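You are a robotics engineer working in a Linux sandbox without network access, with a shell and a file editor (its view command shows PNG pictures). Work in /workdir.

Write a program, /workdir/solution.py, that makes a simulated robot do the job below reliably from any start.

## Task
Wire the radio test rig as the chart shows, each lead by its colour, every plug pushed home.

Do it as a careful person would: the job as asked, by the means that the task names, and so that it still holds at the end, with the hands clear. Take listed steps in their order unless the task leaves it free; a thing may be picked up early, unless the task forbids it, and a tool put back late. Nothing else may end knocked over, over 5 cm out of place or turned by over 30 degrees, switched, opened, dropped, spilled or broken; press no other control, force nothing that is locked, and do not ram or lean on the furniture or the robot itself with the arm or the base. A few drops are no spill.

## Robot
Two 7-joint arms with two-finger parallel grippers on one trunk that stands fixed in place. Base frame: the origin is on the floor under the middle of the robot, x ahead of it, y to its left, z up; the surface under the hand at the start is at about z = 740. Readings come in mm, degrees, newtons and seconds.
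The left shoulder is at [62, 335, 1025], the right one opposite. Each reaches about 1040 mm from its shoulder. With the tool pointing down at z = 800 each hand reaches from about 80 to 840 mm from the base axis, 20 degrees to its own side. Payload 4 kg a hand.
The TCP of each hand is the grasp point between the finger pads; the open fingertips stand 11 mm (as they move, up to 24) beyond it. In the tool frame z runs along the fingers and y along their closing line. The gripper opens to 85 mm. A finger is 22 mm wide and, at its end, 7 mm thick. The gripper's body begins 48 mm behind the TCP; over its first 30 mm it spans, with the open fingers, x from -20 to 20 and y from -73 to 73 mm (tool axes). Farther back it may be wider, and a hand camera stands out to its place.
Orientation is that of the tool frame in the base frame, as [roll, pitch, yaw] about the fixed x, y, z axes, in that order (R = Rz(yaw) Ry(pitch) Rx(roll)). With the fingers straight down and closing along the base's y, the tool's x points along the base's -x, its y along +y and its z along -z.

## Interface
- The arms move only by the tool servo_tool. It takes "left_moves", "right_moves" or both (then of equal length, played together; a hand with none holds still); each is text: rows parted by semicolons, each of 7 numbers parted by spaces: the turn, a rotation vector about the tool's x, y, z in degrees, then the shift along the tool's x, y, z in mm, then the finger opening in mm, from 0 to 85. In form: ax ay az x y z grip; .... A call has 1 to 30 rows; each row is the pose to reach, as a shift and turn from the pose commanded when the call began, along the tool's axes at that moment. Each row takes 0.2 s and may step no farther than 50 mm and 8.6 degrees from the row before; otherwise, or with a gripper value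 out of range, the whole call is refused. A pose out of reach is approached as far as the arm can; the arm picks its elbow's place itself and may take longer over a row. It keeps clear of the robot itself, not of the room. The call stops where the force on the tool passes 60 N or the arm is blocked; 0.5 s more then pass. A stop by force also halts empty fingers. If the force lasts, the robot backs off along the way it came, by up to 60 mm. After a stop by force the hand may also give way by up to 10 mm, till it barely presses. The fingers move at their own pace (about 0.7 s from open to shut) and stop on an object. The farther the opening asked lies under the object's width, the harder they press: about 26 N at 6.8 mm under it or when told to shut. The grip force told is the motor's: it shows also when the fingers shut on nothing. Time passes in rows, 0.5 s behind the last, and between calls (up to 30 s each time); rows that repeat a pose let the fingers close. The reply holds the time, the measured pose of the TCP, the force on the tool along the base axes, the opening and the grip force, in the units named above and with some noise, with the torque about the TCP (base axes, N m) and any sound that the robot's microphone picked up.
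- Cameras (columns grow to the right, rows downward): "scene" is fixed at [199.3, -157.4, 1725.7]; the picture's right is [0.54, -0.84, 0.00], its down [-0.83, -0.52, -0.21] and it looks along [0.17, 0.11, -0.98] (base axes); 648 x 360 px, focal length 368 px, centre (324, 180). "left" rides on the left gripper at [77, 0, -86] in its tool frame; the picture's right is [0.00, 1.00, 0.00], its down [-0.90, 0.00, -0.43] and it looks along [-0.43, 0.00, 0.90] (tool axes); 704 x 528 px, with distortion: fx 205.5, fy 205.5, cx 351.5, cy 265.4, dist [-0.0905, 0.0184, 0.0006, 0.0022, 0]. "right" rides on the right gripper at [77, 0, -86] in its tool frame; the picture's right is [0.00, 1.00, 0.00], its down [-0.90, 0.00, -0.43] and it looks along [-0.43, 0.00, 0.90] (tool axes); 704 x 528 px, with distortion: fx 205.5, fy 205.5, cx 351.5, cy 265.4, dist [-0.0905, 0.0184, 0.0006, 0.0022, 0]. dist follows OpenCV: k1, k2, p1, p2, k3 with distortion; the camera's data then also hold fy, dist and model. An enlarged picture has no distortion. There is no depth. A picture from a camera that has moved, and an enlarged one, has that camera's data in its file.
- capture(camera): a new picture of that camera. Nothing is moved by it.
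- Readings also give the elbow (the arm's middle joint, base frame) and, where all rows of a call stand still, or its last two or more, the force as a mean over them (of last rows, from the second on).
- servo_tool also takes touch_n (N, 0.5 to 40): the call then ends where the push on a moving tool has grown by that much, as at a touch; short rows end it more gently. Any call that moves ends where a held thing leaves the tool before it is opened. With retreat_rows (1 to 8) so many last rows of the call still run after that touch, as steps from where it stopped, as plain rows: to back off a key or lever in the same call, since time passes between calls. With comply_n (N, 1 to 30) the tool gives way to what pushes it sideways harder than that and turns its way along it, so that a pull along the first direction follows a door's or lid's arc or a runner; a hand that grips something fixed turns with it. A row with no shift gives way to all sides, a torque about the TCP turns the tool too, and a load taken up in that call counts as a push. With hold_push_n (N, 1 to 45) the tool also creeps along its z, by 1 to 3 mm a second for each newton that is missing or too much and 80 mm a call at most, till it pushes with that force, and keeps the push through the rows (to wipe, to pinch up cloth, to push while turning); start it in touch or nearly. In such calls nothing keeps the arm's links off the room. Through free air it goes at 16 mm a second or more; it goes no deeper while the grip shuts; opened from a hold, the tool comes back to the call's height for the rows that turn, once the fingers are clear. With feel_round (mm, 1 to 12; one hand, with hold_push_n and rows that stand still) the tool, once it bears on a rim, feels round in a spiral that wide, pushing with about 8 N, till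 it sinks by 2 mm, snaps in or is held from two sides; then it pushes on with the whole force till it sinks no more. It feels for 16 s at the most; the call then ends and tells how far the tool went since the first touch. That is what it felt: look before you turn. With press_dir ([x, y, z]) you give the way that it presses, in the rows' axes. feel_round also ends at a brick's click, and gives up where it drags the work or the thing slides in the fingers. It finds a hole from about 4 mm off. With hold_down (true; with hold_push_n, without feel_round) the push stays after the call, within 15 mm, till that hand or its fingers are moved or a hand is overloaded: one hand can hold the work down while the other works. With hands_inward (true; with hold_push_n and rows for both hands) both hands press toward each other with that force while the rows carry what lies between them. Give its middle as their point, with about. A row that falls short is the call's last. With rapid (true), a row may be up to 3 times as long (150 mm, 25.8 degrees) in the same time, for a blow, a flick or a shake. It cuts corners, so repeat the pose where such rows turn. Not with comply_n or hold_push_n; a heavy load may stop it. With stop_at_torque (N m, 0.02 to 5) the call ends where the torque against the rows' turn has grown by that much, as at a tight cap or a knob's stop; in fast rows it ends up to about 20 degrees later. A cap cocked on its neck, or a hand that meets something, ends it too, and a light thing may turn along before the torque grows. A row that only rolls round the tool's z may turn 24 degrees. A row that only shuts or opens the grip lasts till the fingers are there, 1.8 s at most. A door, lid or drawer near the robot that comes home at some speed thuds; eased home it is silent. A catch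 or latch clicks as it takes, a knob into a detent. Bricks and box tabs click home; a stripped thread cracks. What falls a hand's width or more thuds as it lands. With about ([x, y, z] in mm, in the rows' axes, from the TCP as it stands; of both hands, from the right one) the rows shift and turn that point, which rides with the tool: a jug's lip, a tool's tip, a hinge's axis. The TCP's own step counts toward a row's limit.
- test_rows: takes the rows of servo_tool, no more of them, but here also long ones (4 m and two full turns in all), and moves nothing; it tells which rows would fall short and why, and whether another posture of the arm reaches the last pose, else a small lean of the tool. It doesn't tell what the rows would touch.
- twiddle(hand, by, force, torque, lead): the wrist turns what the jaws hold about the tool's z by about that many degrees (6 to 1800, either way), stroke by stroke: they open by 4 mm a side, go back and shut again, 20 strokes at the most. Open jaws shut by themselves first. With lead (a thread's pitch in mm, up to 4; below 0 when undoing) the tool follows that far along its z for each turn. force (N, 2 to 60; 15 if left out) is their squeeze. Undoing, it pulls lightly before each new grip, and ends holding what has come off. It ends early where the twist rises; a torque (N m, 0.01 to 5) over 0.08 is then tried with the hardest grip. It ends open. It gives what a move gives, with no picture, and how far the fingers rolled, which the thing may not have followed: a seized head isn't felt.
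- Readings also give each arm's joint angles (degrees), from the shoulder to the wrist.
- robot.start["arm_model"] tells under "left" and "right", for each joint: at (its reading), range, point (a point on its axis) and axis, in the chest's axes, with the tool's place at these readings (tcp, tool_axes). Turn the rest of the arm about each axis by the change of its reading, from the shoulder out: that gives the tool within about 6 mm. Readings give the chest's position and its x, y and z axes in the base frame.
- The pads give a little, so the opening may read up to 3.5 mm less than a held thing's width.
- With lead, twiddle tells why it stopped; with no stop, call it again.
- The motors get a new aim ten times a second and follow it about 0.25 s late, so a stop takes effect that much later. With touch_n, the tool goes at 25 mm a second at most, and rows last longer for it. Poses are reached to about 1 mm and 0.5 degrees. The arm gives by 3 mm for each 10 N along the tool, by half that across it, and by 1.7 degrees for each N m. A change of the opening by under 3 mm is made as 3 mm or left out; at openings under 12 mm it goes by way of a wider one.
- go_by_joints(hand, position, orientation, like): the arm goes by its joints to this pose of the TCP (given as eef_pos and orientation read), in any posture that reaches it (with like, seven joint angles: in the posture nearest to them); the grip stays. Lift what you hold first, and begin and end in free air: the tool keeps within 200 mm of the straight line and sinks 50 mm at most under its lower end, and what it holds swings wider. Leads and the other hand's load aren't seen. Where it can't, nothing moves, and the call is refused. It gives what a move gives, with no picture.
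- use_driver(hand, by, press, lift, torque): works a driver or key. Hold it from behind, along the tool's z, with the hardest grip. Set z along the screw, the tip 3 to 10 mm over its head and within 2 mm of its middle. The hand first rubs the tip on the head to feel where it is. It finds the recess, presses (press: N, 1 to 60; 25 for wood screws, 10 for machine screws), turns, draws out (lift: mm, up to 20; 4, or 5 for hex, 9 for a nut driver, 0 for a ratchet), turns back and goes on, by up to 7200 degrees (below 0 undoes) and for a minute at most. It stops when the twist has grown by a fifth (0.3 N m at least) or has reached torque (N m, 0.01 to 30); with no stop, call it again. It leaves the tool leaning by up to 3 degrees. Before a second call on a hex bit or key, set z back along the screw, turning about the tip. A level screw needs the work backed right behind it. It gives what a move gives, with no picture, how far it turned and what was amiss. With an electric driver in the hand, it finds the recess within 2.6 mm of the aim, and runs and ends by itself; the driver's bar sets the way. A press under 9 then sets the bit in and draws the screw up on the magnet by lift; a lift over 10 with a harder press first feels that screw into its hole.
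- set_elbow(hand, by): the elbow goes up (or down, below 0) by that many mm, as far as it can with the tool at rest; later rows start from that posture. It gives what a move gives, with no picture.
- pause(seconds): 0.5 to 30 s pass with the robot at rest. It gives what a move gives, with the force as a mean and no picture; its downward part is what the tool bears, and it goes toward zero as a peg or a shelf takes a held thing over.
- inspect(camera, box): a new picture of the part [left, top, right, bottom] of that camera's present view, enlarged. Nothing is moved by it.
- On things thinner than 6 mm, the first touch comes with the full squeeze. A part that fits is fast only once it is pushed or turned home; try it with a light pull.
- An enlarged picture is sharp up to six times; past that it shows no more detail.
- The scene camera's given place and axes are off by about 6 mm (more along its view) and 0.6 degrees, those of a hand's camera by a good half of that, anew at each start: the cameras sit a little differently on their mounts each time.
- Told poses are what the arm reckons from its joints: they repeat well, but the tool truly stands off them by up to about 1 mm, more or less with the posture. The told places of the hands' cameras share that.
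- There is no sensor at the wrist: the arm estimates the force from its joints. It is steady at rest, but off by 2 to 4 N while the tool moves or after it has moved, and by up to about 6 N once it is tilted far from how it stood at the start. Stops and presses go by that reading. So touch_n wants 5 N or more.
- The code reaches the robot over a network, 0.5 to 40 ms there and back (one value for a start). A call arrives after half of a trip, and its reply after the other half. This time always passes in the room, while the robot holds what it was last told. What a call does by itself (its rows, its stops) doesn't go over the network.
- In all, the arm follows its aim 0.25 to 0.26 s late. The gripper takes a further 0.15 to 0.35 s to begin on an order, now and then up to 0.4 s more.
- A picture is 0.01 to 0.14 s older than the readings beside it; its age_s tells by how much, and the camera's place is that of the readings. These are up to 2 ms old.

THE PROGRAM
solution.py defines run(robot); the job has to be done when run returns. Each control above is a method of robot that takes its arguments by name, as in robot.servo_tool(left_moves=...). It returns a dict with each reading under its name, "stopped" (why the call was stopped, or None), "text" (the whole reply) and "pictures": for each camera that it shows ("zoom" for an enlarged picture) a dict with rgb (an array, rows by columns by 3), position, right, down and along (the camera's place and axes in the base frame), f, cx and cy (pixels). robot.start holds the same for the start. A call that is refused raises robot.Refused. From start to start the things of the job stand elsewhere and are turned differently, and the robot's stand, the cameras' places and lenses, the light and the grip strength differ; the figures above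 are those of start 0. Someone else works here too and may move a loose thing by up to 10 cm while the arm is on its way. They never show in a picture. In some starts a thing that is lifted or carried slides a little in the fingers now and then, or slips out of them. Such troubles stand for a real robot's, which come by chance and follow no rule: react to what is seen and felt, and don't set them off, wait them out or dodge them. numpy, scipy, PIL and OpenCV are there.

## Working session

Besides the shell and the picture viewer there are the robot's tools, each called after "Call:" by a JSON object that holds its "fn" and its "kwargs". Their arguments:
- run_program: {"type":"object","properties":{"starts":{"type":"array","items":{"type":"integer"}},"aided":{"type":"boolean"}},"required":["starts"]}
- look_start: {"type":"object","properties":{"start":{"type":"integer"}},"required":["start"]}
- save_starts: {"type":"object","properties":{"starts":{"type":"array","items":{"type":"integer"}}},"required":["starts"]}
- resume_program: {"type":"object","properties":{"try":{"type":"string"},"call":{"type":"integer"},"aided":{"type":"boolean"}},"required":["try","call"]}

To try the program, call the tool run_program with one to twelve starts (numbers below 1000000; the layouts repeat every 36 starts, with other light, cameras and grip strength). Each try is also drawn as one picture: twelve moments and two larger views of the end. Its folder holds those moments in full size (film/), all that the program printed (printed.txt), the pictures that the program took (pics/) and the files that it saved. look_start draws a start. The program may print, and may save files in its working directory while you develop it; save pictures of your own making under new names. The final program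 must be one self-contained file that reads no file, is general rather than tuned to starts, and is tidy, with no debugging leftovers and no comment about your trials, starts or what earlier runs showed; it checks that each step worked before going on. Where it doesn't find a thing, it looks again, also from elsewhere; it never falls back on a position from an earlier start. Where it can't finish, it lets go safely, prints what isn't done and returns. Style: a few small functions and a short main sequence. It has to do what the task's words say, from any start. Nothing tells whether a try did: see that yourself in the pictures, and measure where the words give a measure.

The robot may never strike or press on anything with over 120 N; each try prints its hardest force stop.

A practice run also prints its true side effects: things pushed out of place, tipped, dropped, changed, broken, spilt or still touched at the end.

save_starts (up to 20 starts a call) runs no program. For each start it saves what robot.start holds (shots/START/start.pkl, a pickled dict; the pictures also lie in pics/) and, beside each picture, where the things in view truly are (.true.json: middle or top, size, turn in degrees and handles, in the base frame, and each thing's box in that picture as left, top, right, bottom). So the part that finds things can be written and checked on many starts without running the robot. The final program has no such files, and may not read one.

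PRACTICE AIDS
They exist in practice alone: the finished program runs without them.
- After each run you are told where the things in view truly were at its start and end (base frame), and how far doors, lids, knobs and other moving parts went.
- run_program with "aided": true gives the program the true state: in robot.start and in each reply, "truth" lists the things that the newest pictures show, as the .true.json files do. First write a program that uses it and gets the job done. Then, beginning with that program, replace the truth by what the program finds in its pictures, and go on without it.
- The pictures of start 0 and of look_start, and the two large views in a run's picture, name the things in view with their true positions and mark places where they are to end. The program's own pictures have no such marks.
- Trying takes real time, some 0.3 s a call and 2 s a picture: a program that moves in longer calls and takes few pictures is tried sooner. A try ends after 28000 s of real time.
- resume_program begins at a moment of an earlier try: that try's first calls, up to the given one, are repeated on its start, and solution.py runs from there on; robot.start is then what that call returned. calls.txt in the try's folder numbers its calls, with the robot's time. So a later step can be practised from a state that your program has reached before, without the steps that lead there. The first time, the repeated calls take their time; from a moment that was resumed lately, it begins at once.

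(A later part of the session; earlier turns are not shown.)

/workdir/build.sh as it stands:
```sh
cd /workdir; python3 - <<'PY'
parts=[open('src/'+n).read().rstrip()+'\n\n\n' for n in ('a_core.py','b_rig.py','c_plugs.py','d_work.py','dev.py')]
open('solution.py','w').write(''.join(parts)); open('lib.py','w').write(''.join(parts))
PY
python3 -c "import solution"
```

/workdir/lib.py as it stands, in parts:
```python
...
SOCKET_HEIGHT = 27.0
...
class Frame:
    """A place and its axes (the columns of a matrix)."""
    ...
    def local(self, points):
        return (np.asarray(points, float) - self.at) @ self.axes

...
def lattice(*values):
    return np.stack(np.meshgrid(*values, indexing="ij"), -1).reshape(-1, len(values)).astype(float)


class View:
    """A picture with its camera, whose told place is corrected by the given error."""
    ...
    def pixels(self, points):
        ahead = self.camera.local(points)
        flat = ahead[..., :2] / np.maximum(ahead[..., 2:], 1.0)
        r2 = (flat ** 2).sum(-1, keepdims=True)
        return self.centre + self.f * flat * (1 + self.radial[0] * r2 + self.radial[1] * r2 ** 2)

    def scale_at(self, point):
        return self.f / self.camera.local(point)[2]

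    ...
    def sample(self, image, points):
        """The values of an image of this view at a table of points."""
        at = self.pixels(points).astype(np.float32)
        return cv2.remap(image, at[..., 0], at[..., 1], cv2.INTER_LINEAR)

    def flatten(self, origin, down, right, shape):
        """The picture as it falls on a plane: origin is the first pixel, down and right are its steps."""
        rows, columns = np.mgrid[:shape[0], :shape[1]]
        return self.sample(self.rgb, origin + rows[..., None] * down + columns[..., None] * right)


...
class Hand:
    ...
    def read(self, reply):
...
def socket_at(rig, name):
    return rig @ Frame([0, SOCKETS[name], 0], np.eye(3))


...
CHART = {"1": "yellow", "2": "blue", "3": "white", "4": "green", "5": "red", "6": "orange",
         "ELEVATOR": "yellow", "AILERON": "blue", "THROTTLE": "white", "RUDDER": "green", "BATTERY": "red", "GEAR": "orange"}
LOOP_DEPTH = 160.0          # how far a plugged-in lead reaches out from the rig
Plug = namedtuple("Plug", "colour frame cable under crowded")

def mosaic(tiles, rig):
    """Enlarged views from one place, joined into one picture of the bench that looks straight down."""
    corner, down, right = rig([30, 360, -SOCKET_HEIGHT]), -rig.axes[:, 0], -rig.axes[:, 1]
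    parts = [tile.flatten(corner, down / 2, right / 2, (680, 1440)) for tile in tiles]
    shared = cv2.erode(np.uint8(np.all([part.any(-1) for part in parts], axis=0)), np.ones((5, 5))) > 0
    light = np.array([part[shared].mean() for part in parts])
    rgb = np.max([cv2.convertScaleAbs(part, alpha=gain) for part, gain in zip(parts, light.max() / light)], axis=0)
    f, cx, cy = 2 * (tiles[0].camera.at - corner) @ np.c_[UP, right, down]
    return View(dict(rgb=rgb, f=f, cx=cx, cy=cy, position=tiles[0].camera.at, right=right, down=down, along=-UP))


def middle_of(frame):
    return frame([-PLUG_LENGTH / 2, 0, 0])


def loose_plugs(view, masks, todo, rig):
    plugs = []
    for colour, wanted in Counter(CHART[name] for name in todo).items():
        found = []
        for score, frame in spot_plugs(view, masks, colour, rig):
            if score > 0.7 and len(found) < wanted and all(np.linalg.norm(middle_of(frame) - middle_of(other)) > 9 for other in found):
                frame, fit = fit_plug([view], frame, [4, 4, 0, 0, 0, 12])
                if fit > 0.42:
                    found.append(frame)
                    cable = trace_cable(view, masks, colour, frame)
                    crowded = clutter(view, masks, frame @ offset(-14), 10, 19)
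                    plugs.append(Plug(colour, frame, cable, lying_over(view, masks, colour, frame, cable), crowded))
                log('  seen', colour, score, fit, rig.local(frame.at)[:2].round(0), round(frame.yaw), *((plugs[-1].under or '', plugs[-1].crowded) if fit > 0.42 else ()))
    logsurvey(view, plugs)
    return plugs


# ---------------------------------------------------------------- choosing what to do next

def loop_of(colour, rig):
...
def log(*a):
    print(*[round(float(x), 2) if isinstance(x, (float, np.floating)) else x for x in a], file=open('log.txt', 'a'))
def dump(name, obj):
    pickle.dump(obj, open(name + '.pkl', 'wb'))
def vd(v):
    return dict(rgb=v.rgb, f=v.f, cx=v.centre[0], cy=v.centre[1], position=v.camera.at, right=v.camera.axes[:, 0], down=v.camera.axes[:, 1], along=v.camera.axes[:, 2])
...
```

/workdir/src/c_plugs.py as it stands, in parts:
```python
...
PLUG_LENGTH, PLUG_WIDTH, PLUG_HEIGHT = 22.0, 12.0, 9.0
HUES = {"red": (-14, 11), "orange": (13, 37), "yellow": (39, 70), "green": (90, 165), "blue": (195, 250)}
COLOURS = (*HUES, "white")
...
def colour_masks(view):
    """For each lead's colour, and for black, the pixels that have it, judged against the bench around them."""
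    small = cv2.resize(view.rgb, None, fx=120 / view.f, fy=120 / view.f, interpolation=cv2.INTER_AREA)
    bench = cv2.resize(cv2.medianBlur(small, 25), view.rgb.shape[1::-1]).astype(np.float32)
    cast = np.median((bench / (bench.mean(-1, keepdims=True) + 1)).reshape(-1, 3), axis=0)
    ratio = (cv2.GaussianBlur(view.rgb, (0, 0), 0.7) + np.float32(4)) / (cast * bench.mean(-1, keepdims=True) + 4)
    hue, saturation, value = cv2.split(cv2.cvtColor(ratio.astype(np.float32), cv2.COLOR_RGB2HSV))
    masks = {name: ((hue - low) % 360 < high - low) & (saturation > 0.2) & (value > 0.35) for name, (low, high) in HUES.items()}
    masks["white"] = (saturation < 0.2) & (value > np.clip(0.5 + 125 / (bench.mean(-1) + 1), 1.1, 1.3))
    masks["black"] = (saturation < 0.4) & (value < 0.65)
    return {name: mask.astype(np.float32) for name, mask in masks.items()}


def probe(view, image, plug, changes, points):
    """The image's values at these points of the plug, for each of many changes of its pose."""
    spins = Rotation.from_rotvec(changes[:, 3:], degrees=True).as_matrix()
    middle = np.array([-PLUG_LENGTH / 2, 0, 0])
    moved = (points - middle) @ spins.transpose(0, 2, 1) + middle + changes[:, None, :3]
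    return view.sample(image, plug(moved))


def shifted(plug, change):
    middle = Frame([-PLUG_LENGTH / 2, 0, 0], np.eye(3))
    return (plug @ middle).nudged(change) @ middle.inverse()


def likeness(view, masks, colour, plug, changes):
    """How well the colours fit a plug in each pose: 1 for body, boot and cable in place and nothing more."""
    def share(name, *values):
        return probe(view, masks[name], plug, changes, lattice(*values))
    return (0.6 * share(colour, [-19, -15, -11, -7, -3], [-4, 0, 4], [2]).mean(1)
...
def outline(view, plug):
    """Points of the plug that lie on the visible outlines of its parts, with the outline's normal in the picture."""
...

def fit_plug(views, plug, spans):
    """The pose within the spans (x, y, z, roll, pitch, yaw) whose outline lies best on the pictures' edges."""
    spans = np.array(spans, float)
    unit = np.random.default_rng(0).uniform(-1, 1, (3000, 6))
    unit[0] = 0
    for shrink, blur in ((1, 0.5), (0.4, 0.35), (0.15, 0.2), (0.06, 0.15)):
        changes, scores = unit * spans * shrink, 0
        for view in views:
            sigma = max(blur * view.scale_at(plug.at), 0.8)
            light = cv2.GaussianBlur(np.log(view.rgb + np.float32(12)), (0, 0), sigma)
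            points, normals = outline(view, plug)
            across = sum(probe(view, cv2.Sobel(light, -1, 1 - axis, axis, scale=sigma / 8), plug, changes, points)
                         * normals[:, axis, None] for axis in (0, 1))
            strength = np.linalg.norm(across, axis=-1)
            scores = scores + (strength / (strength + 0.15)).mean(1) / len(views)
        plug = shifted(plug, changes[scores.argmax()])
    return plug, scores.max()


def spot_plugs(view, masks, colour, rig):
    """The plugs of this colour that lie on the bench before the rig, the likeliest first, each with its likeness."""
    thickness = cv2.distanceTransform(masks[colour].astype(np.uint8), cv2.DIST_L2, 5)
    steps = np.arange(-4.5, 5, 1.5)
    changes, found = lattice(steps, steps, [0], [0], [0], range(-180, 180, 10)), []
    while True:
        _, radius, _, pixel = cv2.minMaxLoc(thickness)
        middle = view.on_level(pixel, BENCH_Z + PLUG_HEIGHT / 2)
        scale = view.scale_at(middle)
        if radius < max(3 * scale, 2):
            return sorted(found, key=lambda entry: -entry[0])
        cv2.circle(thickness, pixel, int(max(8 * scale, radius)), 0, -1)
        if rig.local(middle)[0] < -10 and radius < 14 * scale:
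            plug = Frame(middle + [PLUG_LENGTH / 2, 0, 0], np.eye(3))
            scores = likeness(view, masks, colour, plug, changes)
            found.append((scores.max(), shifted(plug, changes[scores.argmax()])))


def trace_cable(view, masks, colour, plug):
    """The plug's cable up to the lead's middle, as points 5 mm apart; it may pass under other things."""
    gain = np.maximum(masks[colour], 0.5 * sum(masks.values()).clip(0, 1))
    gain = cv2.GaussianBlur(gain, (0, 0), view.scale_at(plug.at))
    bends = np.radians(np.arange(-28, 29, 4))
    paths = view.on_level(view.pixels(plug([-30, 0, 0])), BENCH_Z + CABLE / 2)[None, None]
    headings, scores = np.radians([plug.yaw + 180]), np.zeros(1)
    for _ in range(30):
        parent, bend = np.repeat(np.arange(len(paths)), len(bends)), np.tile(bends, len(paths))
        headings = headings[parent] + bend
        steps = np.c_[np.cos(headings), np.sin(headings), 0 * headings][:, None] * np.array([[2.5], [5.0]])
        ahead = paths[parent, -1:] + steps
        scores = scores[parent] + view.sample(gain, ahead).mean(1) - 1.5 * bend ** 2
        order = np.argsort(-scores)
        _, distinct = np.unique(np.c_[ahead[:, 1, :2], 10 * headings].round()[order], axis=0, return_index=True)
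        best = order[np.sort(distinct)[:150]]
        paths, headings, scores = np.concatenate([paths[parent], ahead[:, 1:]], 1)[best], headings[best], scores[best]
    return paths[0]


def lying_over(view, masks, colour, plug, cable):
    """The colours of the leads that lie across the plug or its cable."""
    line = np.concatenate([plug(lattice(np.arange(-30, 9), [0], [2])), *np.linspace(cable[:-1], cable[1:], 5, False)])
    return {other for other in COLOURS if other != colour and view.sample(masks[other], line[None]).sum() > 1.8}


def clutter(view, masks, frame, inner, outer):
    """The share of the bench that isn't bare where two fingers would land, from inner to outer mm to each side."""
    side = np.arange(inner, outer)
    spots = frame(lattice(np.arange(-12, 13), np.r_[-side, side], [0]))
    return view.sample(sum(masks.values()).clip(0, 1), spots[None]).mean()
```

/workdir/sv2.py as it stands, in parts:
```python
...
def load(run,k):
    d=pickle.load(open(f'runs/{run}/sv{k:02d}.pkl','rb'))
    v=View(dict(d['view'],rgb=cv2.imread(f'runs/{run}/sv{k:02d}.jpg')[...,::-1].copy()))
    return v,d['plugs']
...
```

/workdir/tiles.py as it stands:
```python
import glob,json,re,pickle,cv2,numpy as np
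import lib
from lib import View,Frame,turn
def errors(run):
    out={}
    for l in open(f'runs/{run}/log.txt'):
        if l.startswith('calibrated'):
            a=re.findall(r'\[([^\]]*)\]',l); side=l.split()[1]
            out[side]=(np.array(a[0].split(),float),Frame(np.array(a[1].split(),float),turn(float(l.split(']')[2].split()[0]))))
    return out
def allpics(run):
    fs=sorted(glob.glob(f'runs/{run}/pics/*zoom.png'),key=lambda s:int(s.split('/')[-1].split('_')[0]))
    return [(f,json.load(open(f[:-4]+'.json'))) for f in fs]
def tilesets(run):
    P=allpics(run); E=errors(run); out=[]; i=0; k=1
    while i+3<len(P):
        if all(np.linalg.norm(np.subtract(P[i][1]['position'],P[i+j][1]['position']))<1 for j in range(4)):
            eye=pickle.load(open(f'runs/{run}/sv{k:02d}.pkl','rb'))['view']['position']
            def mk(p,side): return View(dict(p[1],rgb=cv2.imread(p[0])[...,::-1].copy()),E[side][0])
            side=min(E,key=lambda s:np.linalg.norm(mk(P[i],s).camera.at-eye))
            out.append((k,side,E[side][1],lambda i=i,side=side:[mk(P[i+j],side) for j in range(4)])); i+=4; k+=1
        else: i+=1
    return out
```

```bash
cd /workdir && python3 - <<'E'
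s=open('src/c_plugs.py').read()
a=s.index("def lying_over"); b=s.index("def clutter")
s=s[:a]+'''def lying_over(view, masks, colour, cable):
    """The colours of the leads that lie across this cable."""
    line = np.linspace(cable[:-1], cable[1:], 5, False).transpose(1, 0, 2).reshape(1, -1, 3)
    hidden = view.sample(cv2.blur(masks[colour], (5, 5)), line) < 0.3
    return {other for other in COLOURS if (hidden & (view.sample(cv2.blur(masks[other], (5, 5)), line) > 0.6)).any()}


'''+s[b:]
open('src/c_plugs.py','w').write(s)
s=open('src/d_work.py').read()
a=s.index("def loose_plugs"); b=s.index("# ---------------------------------------------------------------- choosing")
s=s[:a]+'''def loose_plugs(view, masks, todo, rig):
    """The plugs that the open sockets still want, as far as they show on the bench."""
    beside_rig = np.arange(len(view.rgb))[:, None] > view.pixels(rig([-10, 0, -SOCKET_HEIGHT]))[1]
    masks, plugs = {name: mask * beside_rig for name, mask in masks.items()}, []
    for colour, wanted in Counter(CHART[name] for name in todo).items():
        found = []
        for score, frame in spot_plugs(view, masks[colour], masks["black"]):
            if score > 0.65 and len(found) < wanted and all(np.linalg.norm(middle_of(frame) - middle_of(other)) > 9 for other in found):
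                frame, fit = fit_plug([view], frame, [3, 3, 0, 0, 0, 10])
                cable = trace_cable(view, masks, colour, frame)
                shown = view.sample(masks[colour], cable[None, :16]).mean()
                if fit > 0.3 and shown > 0.4:
                    found.append(frame)
                    plugs.append(Plug(colour, frame, cable, lying_over(view, masks, colour, cable)))
                log('  seen', colour, score, fit, shown, rig.local(frame.at)[:2].round(0), round(frame.yaw), plugs[-1].under if frame in found else 'no')
    return plugs


'''+s[b:]
s=s.replace('"colour frame cable under crowded"','"colour frame cable under"')
s=s.replace('spot_plugs(view, masks[colour], masks["black"])','spot_plugs(view, masks, colour)')
open('src/d_work.py','w').write(s)
s=open('src/c_plugs.py').read()
s=s.replace("def spot_plugs(view, masks, colour, rig):","def spot_plugs(view, masks, colour):").replace("if rig.local(middle)[0] < -10 and radius < 14 * scale:","if radius < 14 * scale:").replace("that lie on the bench before the rig,","that lie on the bench,")
open('src/c_plugs.py','w').write(s)
E
sh build.sh; cat > t_mos.py <<'E'
import glob,pickle,sys,time,lib
from lib import *
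from multiprocessing import Pool
def one(f):
    d,at,ax=pickle.load(open(f,'rb')); v=View(d); rig=Frame(at,ax)
    L=[]; lib.log=lambda *a:L.append(a)
    t=time.time()
    m=colour_masks(v)
    todo=[n for n,c in CHART.items() if likeness(v,m,c,socket_at(rig,n),lattice([-1,0,1],[-1.5,0,1.5],[0],[0],[0],[0])).max()<0.4]
    plugs=loose_plugs(v,m,todo,rig)
    miss=Counter(CHART[n] for n in todo)-Counter(p.colour for p in plugs)
    return f,dict(miss),L,time.time()-t,[(p.colour,p.frame.at,p.frame.axes,p.cable,p.under) for p in plugs],todo
if __name__=='__main__':
    R=Pool(2).map(one,sorted(glob.glob(sys.argv[1] if len(sys.argv)>1 else 'mos/*.pkl')))
    pickle.dump(R,open('t_mos.pkl','wb'))
    print('time',np.mean([r[3] for r in R]))
    print([(r[0][8:-4],r[1]) for r in R if r[1]])
    A=[(a[2],a[3],a[4],r[0][8:-4],a[1],a[5]) for r in R for a in r[2] if a[-1]!='no']
    N=[(a[2],a[3],a[4],r[0][8:-4],a[1],a[5]) for r in R for a in r[2] if a[-1]=='no']
    print('pct',np.percentile([a[:3] for a in A],[0,1,5,50],axis=0))
    fm=lambda X:[f'{a[3]} {a[4]} {a[5]} {a[0]:.2f} {a[1]:.2f} {a[2]:.2f}' for a in X]
    print('weak',fm(sorted(A,key=lambda a:a[0]+a[1]+a[2])[:10])); print('rejected',len(N),fm(N[:10]))
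E
OMP_NUM_THREADS=1 python3 t_mos.py
```

```text
time 6.071946501731873
[('start11_08', {'yellow': 1}), ('start11_09', {'yellow': 1}), ('start11_10', {'yellow': 1}), ('start11_26', {'yellow': 1}), ('start11_31', {'yellow': 1}), ('start13_01', {'orange': 1}), ('start13_02', {'orange': 1}), ('start13_03', {'orange': 2}), ('start13_04', {'orange': 2}), ('start13_05', {'orange': 2}), ('start13_06', {'orange': 2}), ('start13_10', {'orange': 1}), ('start13_12', {'orange': 1}), ('start13_13', {'orange': 1}), ('start13_17', {'orange': 1}), ('start13_22', {'orange': 1}), ('start13_28', {'orange': 1}), ('start13_31', {'yellow': 1}), ('start5_05', {'orange': 2}), ('start5_07', {'orange': 1}), ('start5_25', {'green': 1})]
pct [[0.69 0.3  0.44]
 [0.85 0.39 0.69]
 [0.99 0.45 0.88]
 [1.   0.55 1.  ]]
weak ['start11_24 yellow [-288.  -25.] 0.81 0.45 0.49', 'start13_31 orange [-127.  -54.] 0.76 0.30 0.69', 'start11_25 yellow [-290.  -31.] 0.85 0.48 0.44', 'start11_37 yellow [-291.  -28.] 0.84 0.47 0.52', 'start11_33 yellow [-291.  -29.] 0.84 0.48 0.51', 'start0_09 green [-84.  50.] 0.69 0.48 0.69', 'start0_08 green [-84.  50.] 0.71 0.47 0.69', 'start11_23 yellow [-291.  -32.] 0.89 0.49 0.49', 'start11_28 yellow [-290.  -29.] 0.88 0.47 0.61', 'start0_05 yellow [-105.  -30.] 0.80 0.48 0.77']
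rejected 58 ['start0_08 red [-94. 341.] 0.95 0.28 0.94', 'start0_08 red [-95. 341.] 0.91 0.29 0.81', 'start11_24 yellow [-291.  -32.] 0.85 0.49 0.37', 'start11_26 yellow [-290.  -30.] 0.86 0.47 0.36', 'start11_27 yellow [-289.  -52.] 0.88 0.45 0.31', 'start11_31 yellow [-290.  -29.] 0.88 0.47 0.40', 'start11_36 yellow [-290.  -28.] 0.91 0.44 0.21', 'start13_01 red [-94. 343.] 0.99 0.27 0.88', 'start13_01 red [-94. 343.] 0.96 0.27 0.88', 'start13_01 orange [-92. 349.] 0.72 0.18 0.88']
```

```bash
cd /workdir && python3 - <<'E'
import pickle,lib,cProfile,pstats
from lib import *
ims=[]
for f,crop in (('start13_03',(40,340,640,1140)),('start5_05',(0,300,640,1140)),('start13_12',(40,340,640,1140))):
    d,at,ax=pickle.load(open(f'mos/016_{f}.pkl','rb')); v=View(d); m=colour_masks(v)
    COL=dict(red=(0,0,255),orange=(0,140,255),yellow=(0,255,255),green=(0,200,0),blue=(255,80,0),white=(255,255,255),black=(0,0,0))
    o=np.full_like(v.rgb,128)
    for c in m: o[m[c]>0]=COL[c]
    ims.append(np.vstack([v.rgb[crop[0]:crop[1],crop[2]:crop[3],::-1],o[crop[0]:crop[1],crop[2]:crop[3]]]))
cv2.imwrite('v/a.png',np.hstack(ims))
lib.log=lambda *a:0
pr=cProfile.Profile(); pr.enable(); m=colour_masks(v); loose_plugs(v,m,list(CHART),Frame(at,ax)); pr.disable()
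for k,s in sorted(pstats.Stats(pr).stats.items(),key=lambda e:-e[1][3])[:9]: print(k[2],s[0],round(s[3],2))
E
```

```text
loose_plugs 1 6.01
fit_plug 8 4.91
probe 439 4.32
<built-in method builtins.sum> 40 4.21
<genexpr> 96 4.16
sample 736 2.77
pixels 873 2.49
<method 'reduce' of 'numpy.ufunc' objects> 2012 1.12
<method 'sum' of 'numpy.ndarray' objects> 873 0.73
```

View /workdir/v/a.png

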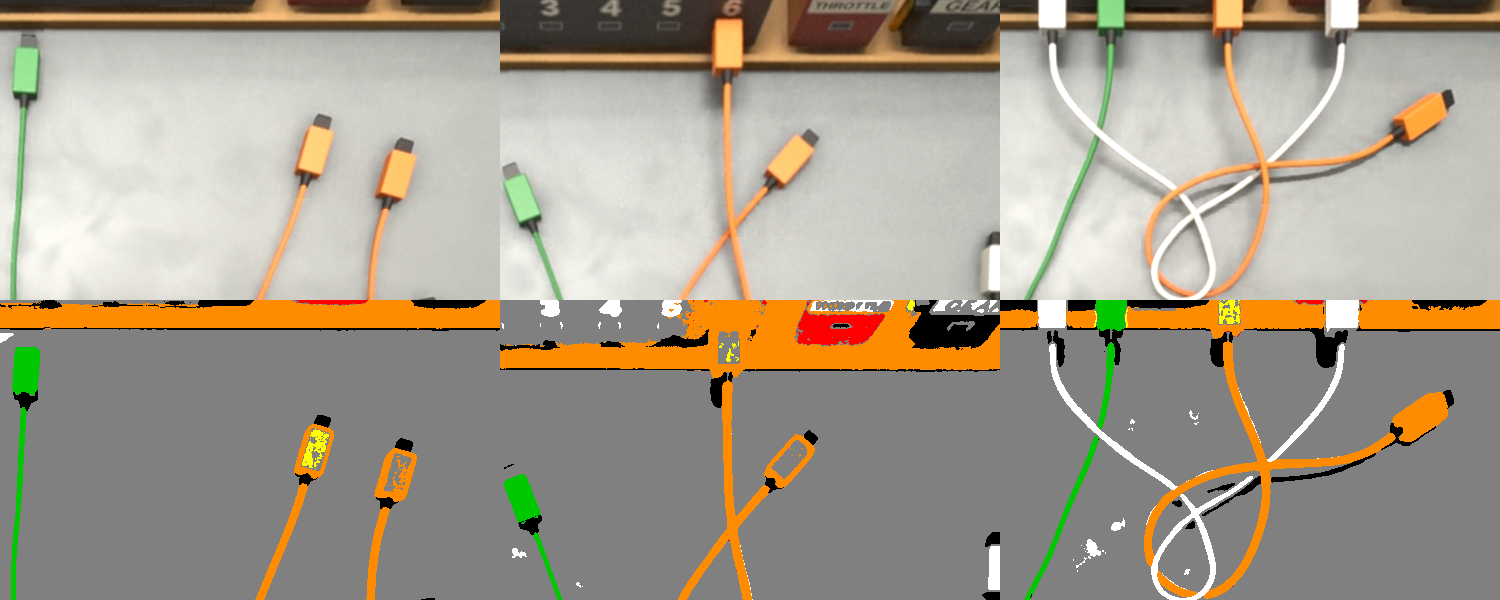

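```bash
cd /workdir && python3 - <<'E'
s=open('src/d_work.py').read()
s=s.replace("light.max() / light","light.min() / light").replace("fit > 0.3 and shown > 0.4","fit > 0.35 and shown > 0.4")
open('src/d_work.py','w').write(s)
s=open('src/c_plugs.py').read()
a=s.index("def probe"); b=s.index("def shifted")
s=s[:a]+'''def placed(plug, changes, points):
    """Where these points of the plug lie after each of many changes of its pose."""
    spins = Rotation.from_rotvec(changes[:, 3:], degrees=True).as_matrix()
    middle = np.array([-PLUG_LENGTH / 2, 0, 0])
    return plug((points - middle) @ spins.transpose(0, 2, 1) + middle + changes[:, None, :3])


'''+s[b:]
s=s.replace("return probe(view, masks[name], plug, changes, lattice(*values))","return view.sample(masks[name], placed(plug, changes, lattice(*values)))")
a=s.index("def fit_plug"); b=s.index("def spot_plugs")
s=s[:a]+'''def edge_scores(view, plug, changes, blur):
    """How well the plug's outline lies on the picture's edges after each of many changes of its pose."""
    points, normals = outline(view, plug)
    pixels = view.pixels(placed(plug, changes, points)).astype(np.float32)
    (left, top), (right, bottom) = [np.clip(edge, 0, view.rgb.shape[1::-1]).astype(int)
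                                    for edge in (pixels.min((0, 1)) - 20, pixels.max((0, 1)) + 20)]
    if right <= left or bottom <= top:
        return np.zeros(len(changes))
    sigma = max(blur * view.scale_at(plug.at), 0.8)
    light = cv2.GaussianBlur(np.log(view.rgb[top:bottom, left:right] + np.float32(12)), (0, 0), sigma)
    pixels -= np.float32([left, top])
    across = sum(cv2.remap(cv2.Sobel(light, -1, 1 - axis, axis, scale=sigma / 8), pixels, None, cv2.INTER_LINEAR)
                 * normals[:, axis, None] for axis in (0, 1))
    strength = np.sqrt(np.einsum("ijk,ijk->ij", across, across))
    return (strength / (strength + 0.15)).mean(1)


def scatter(count, spans):
    """So many changes of a pose within the spans (x, y, z, roll, pitch, yaw); the first is no change."""
    return np.r_[np.zeros((1, 6)), np.random.default_rng(0).uniform(-1, 1, (count, 6)) * spans]


def fit_plug(views, plug, spans):
    """The pose within the spans whose outline lies best on the pictures' edges, and its score."""
    changes = scatter(30 * 2 ** np.count_nonzero(spans) + 300, spans)
    for shrink, blur in ((1, 0.6), (0.5, 0.4), (0.25, 0.3), (0.12, 0.2), (0.05, 0.15)):
        scores = np.mean([edge_scores(view, plug, changes * shrink, blur) for view in views], axis=0)
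        plug = shifted(plug, changes[scores.argmax()] * shrink)
    return plug, scores.max()


'''+s[b:]
s=s.replace('"red": (-14, 11), "orange": (13, 37), "yellow": (39, 70)','"red": (-14, 12), "orange": (12, 42), "yellow": (42, 75)')
open('src/c_plugs.py','w').write(s)
s=open('src/a_core.py').read()
s=s.replace("        r2 = (flat ** 2).sum(-1, keepdims=True)\n","        r2 = flat[..., :1] ** 2 + flat[..., 1:] ** 2\n")
s=s.replace('''        at = self.pixels(points).astype(np.float32)
        return cv2.remap(image, at[..., 0], at[..., 1], cv2.INTER_LINEAR)
''','''        return cv2.remap(image, self.pixels(points).astype(np.float32), None, cv2.INTER_LINEAR)
''')
open('src/a_core.py','w').write(s)
E
sh build.sh; python3 - <<'E'
from tiles import *
from lib import *
import os
for run in sorted(glob.glob('runs/016_*')):
    run=run[5:]
    for k,side,rig,get in tilesets(run):
        f=f'mos/{run}_{k:02d}.pkl'
        if os.path.exists(f): pickle.dump((vd(mosaic(get(),rig)),rig.at,rig.axes),open(f,'wb'))
E
OMP_NUM_THREADS=1 python3 t_mos.py; python3 - <<'E'
import pickle
from lib import *
R=pickle.load(open('t_mos.pkl','rb')); H={}
for f,_,_,_,plugs,_ in R[::2]:
    d,at,ax=pickle.load(open(f,'rb')); v=View(d)
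    for c,a,x,cable,u in plugs:
        p=Frame(a,x)
        col=np.median(v.sample(v.rgb,p(lattice([-16,-11,-6],[-2,0,2],[4.5]))[None])[0],axis=0)
        b=np.median(v.rgb[100:500:5,100:1300:5].reshape(-1,3),axis=0)
        r=(col+4)/(b+4); h=cv2.cvtColor(np.float32([[r]]),cv2.COLOR_RGB2HSV)[0,0]; h[0]=(h[0]+30)%360-30
        H.setdefault(c,[]).append(h)
for c in H: print(c,np.percentile(H[c],[0,5,50,95,100],axis=0).T[:2].ravel())
E
```

```text
time 1.7204035285272097
[('start0_05', {'yellow': 1}), ('start11_08', {'yellow': 1}), ('start11_09', {'yellow': 1}), ('start11_10', {'yellow': 1}), ('start11_24', {'yellow': 1}), ('start11_25', {'yellow': 1}), ('start11_26', {'yellow': 1}), ('start11_27', {'yellow': 1}), ('start11_32', {'yellow': 1}), ('start11_36', {'yellow': 1}), ('start11_37', {'yellow': 1}), ('start13_02', {'yellow': 1}), ('start13_03', {'yellow': 1}), ('start13_04', {'yellow': 1}), ('start13_05', {'yellow': 2}), ('start13_06', {'yellow': 1}), ('start13_07', {'yellow': 2}), ('start13_08', {'yellow': 1}), ('start13_09', {'yellow': 2}), ('start13_10', {'yellow': 1}), ('start13_11', {'yellow': 1}), ('start13_12', {'yellow': 2}), ('start13_13', {'yellow': 1}), ('start13_17', {'yellow': 2}), ('start13_21', {'yellow': 2}), ('start13_22', {'yellow': 2}), ('start13_27', {'yellow': 2}), ('start13_28', {'yellow': 1}), ('start13_29', {'yellow': 2}), ('start13_31', {'yellow': 2, 'orange': 1}), ('start13_32', {'yellow': 1, 'white': 2}), ('start13_33', {'yellow': 1, 'white': 2}), ('start13_34', {'yellow': 1, 'white': 1}), ('start13_35', {'yellow': 1, 'white': 1}), ('start13_36', {'white': 1, 'yellow': 1}), ('start5_02', {'yellow': 1}), ('start5_03', {'yellow': 1}), ('start5_04', {'yellow': 1}), ('start5_05', {'yellow': 1}), ('start5_06', {'yellow': 1}), ('start5_07', {'yellow':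 1}), ('start5_08', {'yellow': 1}), ('start5_09', {'yellow': 1}), ('start5_10', {'yellow': 1}), ('start5_11', {'yellow': 1}), ('start5_12', {'yellow': 1}), ('start5_13', {'yellow': 1}), ('start5_14', {'yellow': 1}), ('start5_17', {'yellow': 1}), ('start5_18', {'yellow': 1}), ('start5_19', {'yellow': 1}), ('start5_20', {'yellow': 1}), ('start5_21', {'yellow': 1}), ('start5_22', {'yellow': 1}), ('start5_24', {'yellow': 1}), ('start5_25', {'green': 1, 'yellow': 1}), ('start64_22', {'yellow': 1})]
pct [[0.65 0.36 0.41]
 [0.81 0.42 0.65]
 [0.96 0.46 0.79]
 [1.   0.55 1.  ]]
weak ['start11_23 yellow [-292.  -32.] 0.85 0.48 0.41', 'start11_31 yellow [-291.  -29.] 0.91 0.48 0.43', 'start0_09 green [-84.  50.] 0.69 0.48 0.69', 'start0_08 green [-84.  50.] 0.72 0.47 0.69', 'start13_32 orange [-180.   20.] 1.00 0.54 0.41', 'start13_33 orange [-179.   20.] 0.98 0.53 0.45', 'start13_34 orange [-179.   20.] 0.99 0.54 0.44', 'start13_33 yellow [-240.   37.] 0.99 0.57 0.42', 'start13_32 yellow [-248.   41.] 1.00 0.58 0.48', 'start13_34 yellow [-239.   36.] 1.00 0.57 0.52']
rejected 58 ['start0_05 yellow [-105.  -30.] 0.80 0.48 0.37', 'start0_05 yellow [-105.  -30.] 0.70 0.48 0.34', 'start0_08 red [-94. 341.] 0.96 0.28 0.91', 'start0_08 red [-95. 340.] 0.90 0.29 0.84', 'start11_23 yellow [-291.  -32.] 0.90 0.48 0.39', 'start11_24 yellow [-291.  -31.] 0.92 0.48 0.29', 'start11_24 yellow [-291.  -31.] 0.88 0.48 0.16', 'start11_25 yellow [-290.  -31.] 0.87 0.47 0.37', 'start11_25 yellow [-290.  -31.] 0.82 0.47 0.31', 'start11_26 yellow [-292.  -31.] 0.93 0.47 0.21']
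yellow [41.94 42.35 44.13 54.94 60.76  0.42  0.48  0.68  0.8   0.85]
blue [217.26 218.75 221.42 223.4  223.82   0.49   0.49   0.56   0.6    0.61]
white [ 16.22  26.14  35.03 240.   240.     0.03   0.03   0.06   0.11   0.12]
green [ 69.8  117.54 119.76 122.54 123.45   0.23   0.25   0.28   0.36   0.44]
red [0.25 0.44 1.36 2.2  2.53 0.46 0.48 0.57 0.61 0.65]
orange [20.28 21.14 24.44 35.6  41.67  0.48  0.58  0.71  0.8   0.83]
```

```bash
cd /workdir && python3 - <<'E'
s=open('src/d_work.py').read()
a=s.index("    parts = [tile.flatten"); b=s.index("    f, cx, cy = 2 *")
s=s[:a]+"    rgb = np.max([tile.flatten(corner, down / 2, right / 2, (680, 1440)) for tile in tiles], axis=0)\n"+s[b:]
s=s.replace('''                shown = view.sample(masks[colour], cable[None, :16]).mean()
                if fit > 0.35 and shown > 0.4:''','''                shown = {other: view.sample(masks[other], cable[None, :16]).mean() for other in COLOURS}
                if fit > 0.35 and shown[colour] >= max(0.4, *shown.values()):''').replace("fit, shown, rig","fit, shown[colour], rig")
open('src/d_work.py','w').write(s)
s=open('src/c_plugs.py').read()
s=s.replace('"red": (-14, 12), "orange": (12, 42), "yellow": (42, 75)','"red": (-14, 12), "orange": (12, 34), "yellow": (34, 75)')
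s=s.replace('''    masks["white"] =''','''    masks["orange"] |= masks["yellow"] & (hue < 47) & (view.rgb[..., 0] > 240)      # overexposed, it turns yellowish
    masks["white"] =''')
s=s.replace("return {name: mask.astype(np.float32) for","return {name: cv2.blur(mask.astype(np.float32), (5, 5)) for")
s=s.replace("masks[colour].astype(np.uint8), cv2.DIST_L2","np.uint8(masks[colour] > 0.5), cv2.DIST_L2")
s=s.replace("cv2.blur(masks[colour], (5, 5))","masks[colour]").replace("cv2.blur(masks[other], (5, 5))","masks[other]")
s=s.replace('''    gain = cv2.GaussianBlur(gain, (0, 0), view.scale_at(plug.at))
''','''    gain = cv2.GaussianBlur(gain, (0, 0), 0.7 * view.scale_at(plug.at))
''')
open('src/c_plugs.py','w').write(s)
E
sh build.sh; python3 - <<'E'
from tiles import *
from lib import *
import os
for run in sorted(glob.glob('runs/016_*')):
    run=run[5:]
    for k,side,rig,get in tilesets(run):
        f=f'mos/{run}_{k:02d}.pkl'
        if os.path.exists(f): pickle.dump((vd(mosaic(get(),rig)),rig.at,rig.axes),open(f,'wb'))
E
OMP_NUM_THREADS=1 python3 t_mos.py | cut -c1-900; python3 - <<'E'
import pickle
R=pickle.load(open('t_mos.pkl','rb'))
for f,_,_,_,plugs,_ in R:
    if f[-6:-4] in('01','02'): print(f[8:-4],[(c[0],''.join(x[0] for x in u)) for c,a,x,cable,u in plugs if u])
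E
```

```text
time 1.850317098592457
[('start0_09', {'green': 1}), ('start11_09', {'yellow': 1}), ('start11_10', {'yellow': 1}), ('start13_31', {'yellow': 1}), ('start13_32', {'white': 2}), ('start13_33', {'white': 2}), ('start13_34', {'white': 2}), ('start13_35', {'white': 1}), ('start13_36', {'white': 1}), ('start5_25', {'green': 1})]
pct [[0.65 0.35 0.46]
 [0.77 0.42 0.66]
 [0.92 0.45 0.84]
 [0.99 0.55 1.  ]]
weak ['start11_23 yellow [-289.  -54.] 0.74 0.47 0.46', 'start11_24 yellow [-295.  -51.] 0.79 0.39 0.52', 'start11_19 yellow [-288.  -55.] 0.72 0.45 0.53', 'start11_37 yellow [-289.  -50.] 0.74 0.44 0.55', 'start0_08 green [-84.  50.] 0.65 0.47 0.66', 'start11_28 yellow [-288.  -30.] 0.75 0.38 0.77', 'start11_33 yellow [-288.  -29.] 0.77 0.38 0.76', 'start11_27 yellow [-288.  -31.] 0.79 0.40 0.73', 'start11_18 yellow [-288.  -39.] 0.79 0.40 0.79', 'start11_32 yellow [-290.  -29.] 0.76 0.45 0.78']
rejected 73 ['start0_08 red [-95. 341.] 0.87 0.28 0.91', 'start0_08 red [-94. 341.] 0.85 0.28 0.91', 'start11_03 red [-232.  348.] 0.80 0.21 1.00', 'start11_04 red [-232.  348.] 0.80 0.22 1.00', 'start11_05 red [-232.  348.] 0.80 0.21 1.00', 'start11_09 yellow [-290. -349.] 0.76 0.21 1.00', 'start11_09 yellow [-290.  -56.] 0.75 0.30 0.84', 'start11_09 yellow [-290. -100.] 0.74 0.31 0.88', 'start11_09 yellow [-290. -104.] 0.74 0.34 0.77', 'start11_09 yellow [-295.  -50.] 0.70 0.32 0.83']
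start0_01 [('y', 'o'), ('y', 'o'), ('r', 'g')]
start0_02 [('y', 'o'), ('y', 'o'), ('g', 'r'), ('r', 'g')]
start11_01 [('y', 'o'), ('r', 'b'), ('r', 'b'), ('o', 'y')]
start11_02 [('y', 'o'), ('r', 'b'), ('r', 'b'), ('o', 'y')]
start13_01 [('w', 'yo')]
start13_02 [('w', 'y'), ('w', 'yo')]
start21_01 [('y', 'o')]
start21_02 [('y', 'o'), ('w', 'yo'), ('o', 'w')]
start5_01 [('y', 'g')]
start5_02 [('y', 'g')]
start64_01 []
start64_02 []
```

```bash
cd /workdir && python3 - <<'E'
import pickle
from lib import *
ims=[]
for f,(x,y) in (('start0_01',(-200,20)),('start0_01',(-160,-80)),('start11_01',(-190,-70)),('start11_01',(-170,185)),('start64_01',(-170,50))):
    d,at,ax=pickle.load(open(f'mos/016_{f}.pkl','rb')); v=View(d)
    c=v.pixels(Frame(at,ax)([x,y,-27])).astype(int)
    ims.append(cv2.resize(v.rgb[c[1]-130:c[1]+130,c[0]-75:c[0]+75,::-1],None,fx=2,fy=2,interpolation=cv2.INTER_CUBIC))
cv2.imwrite('v/a.png',np.hstack(ims))
E
```

```text
(no output)
```

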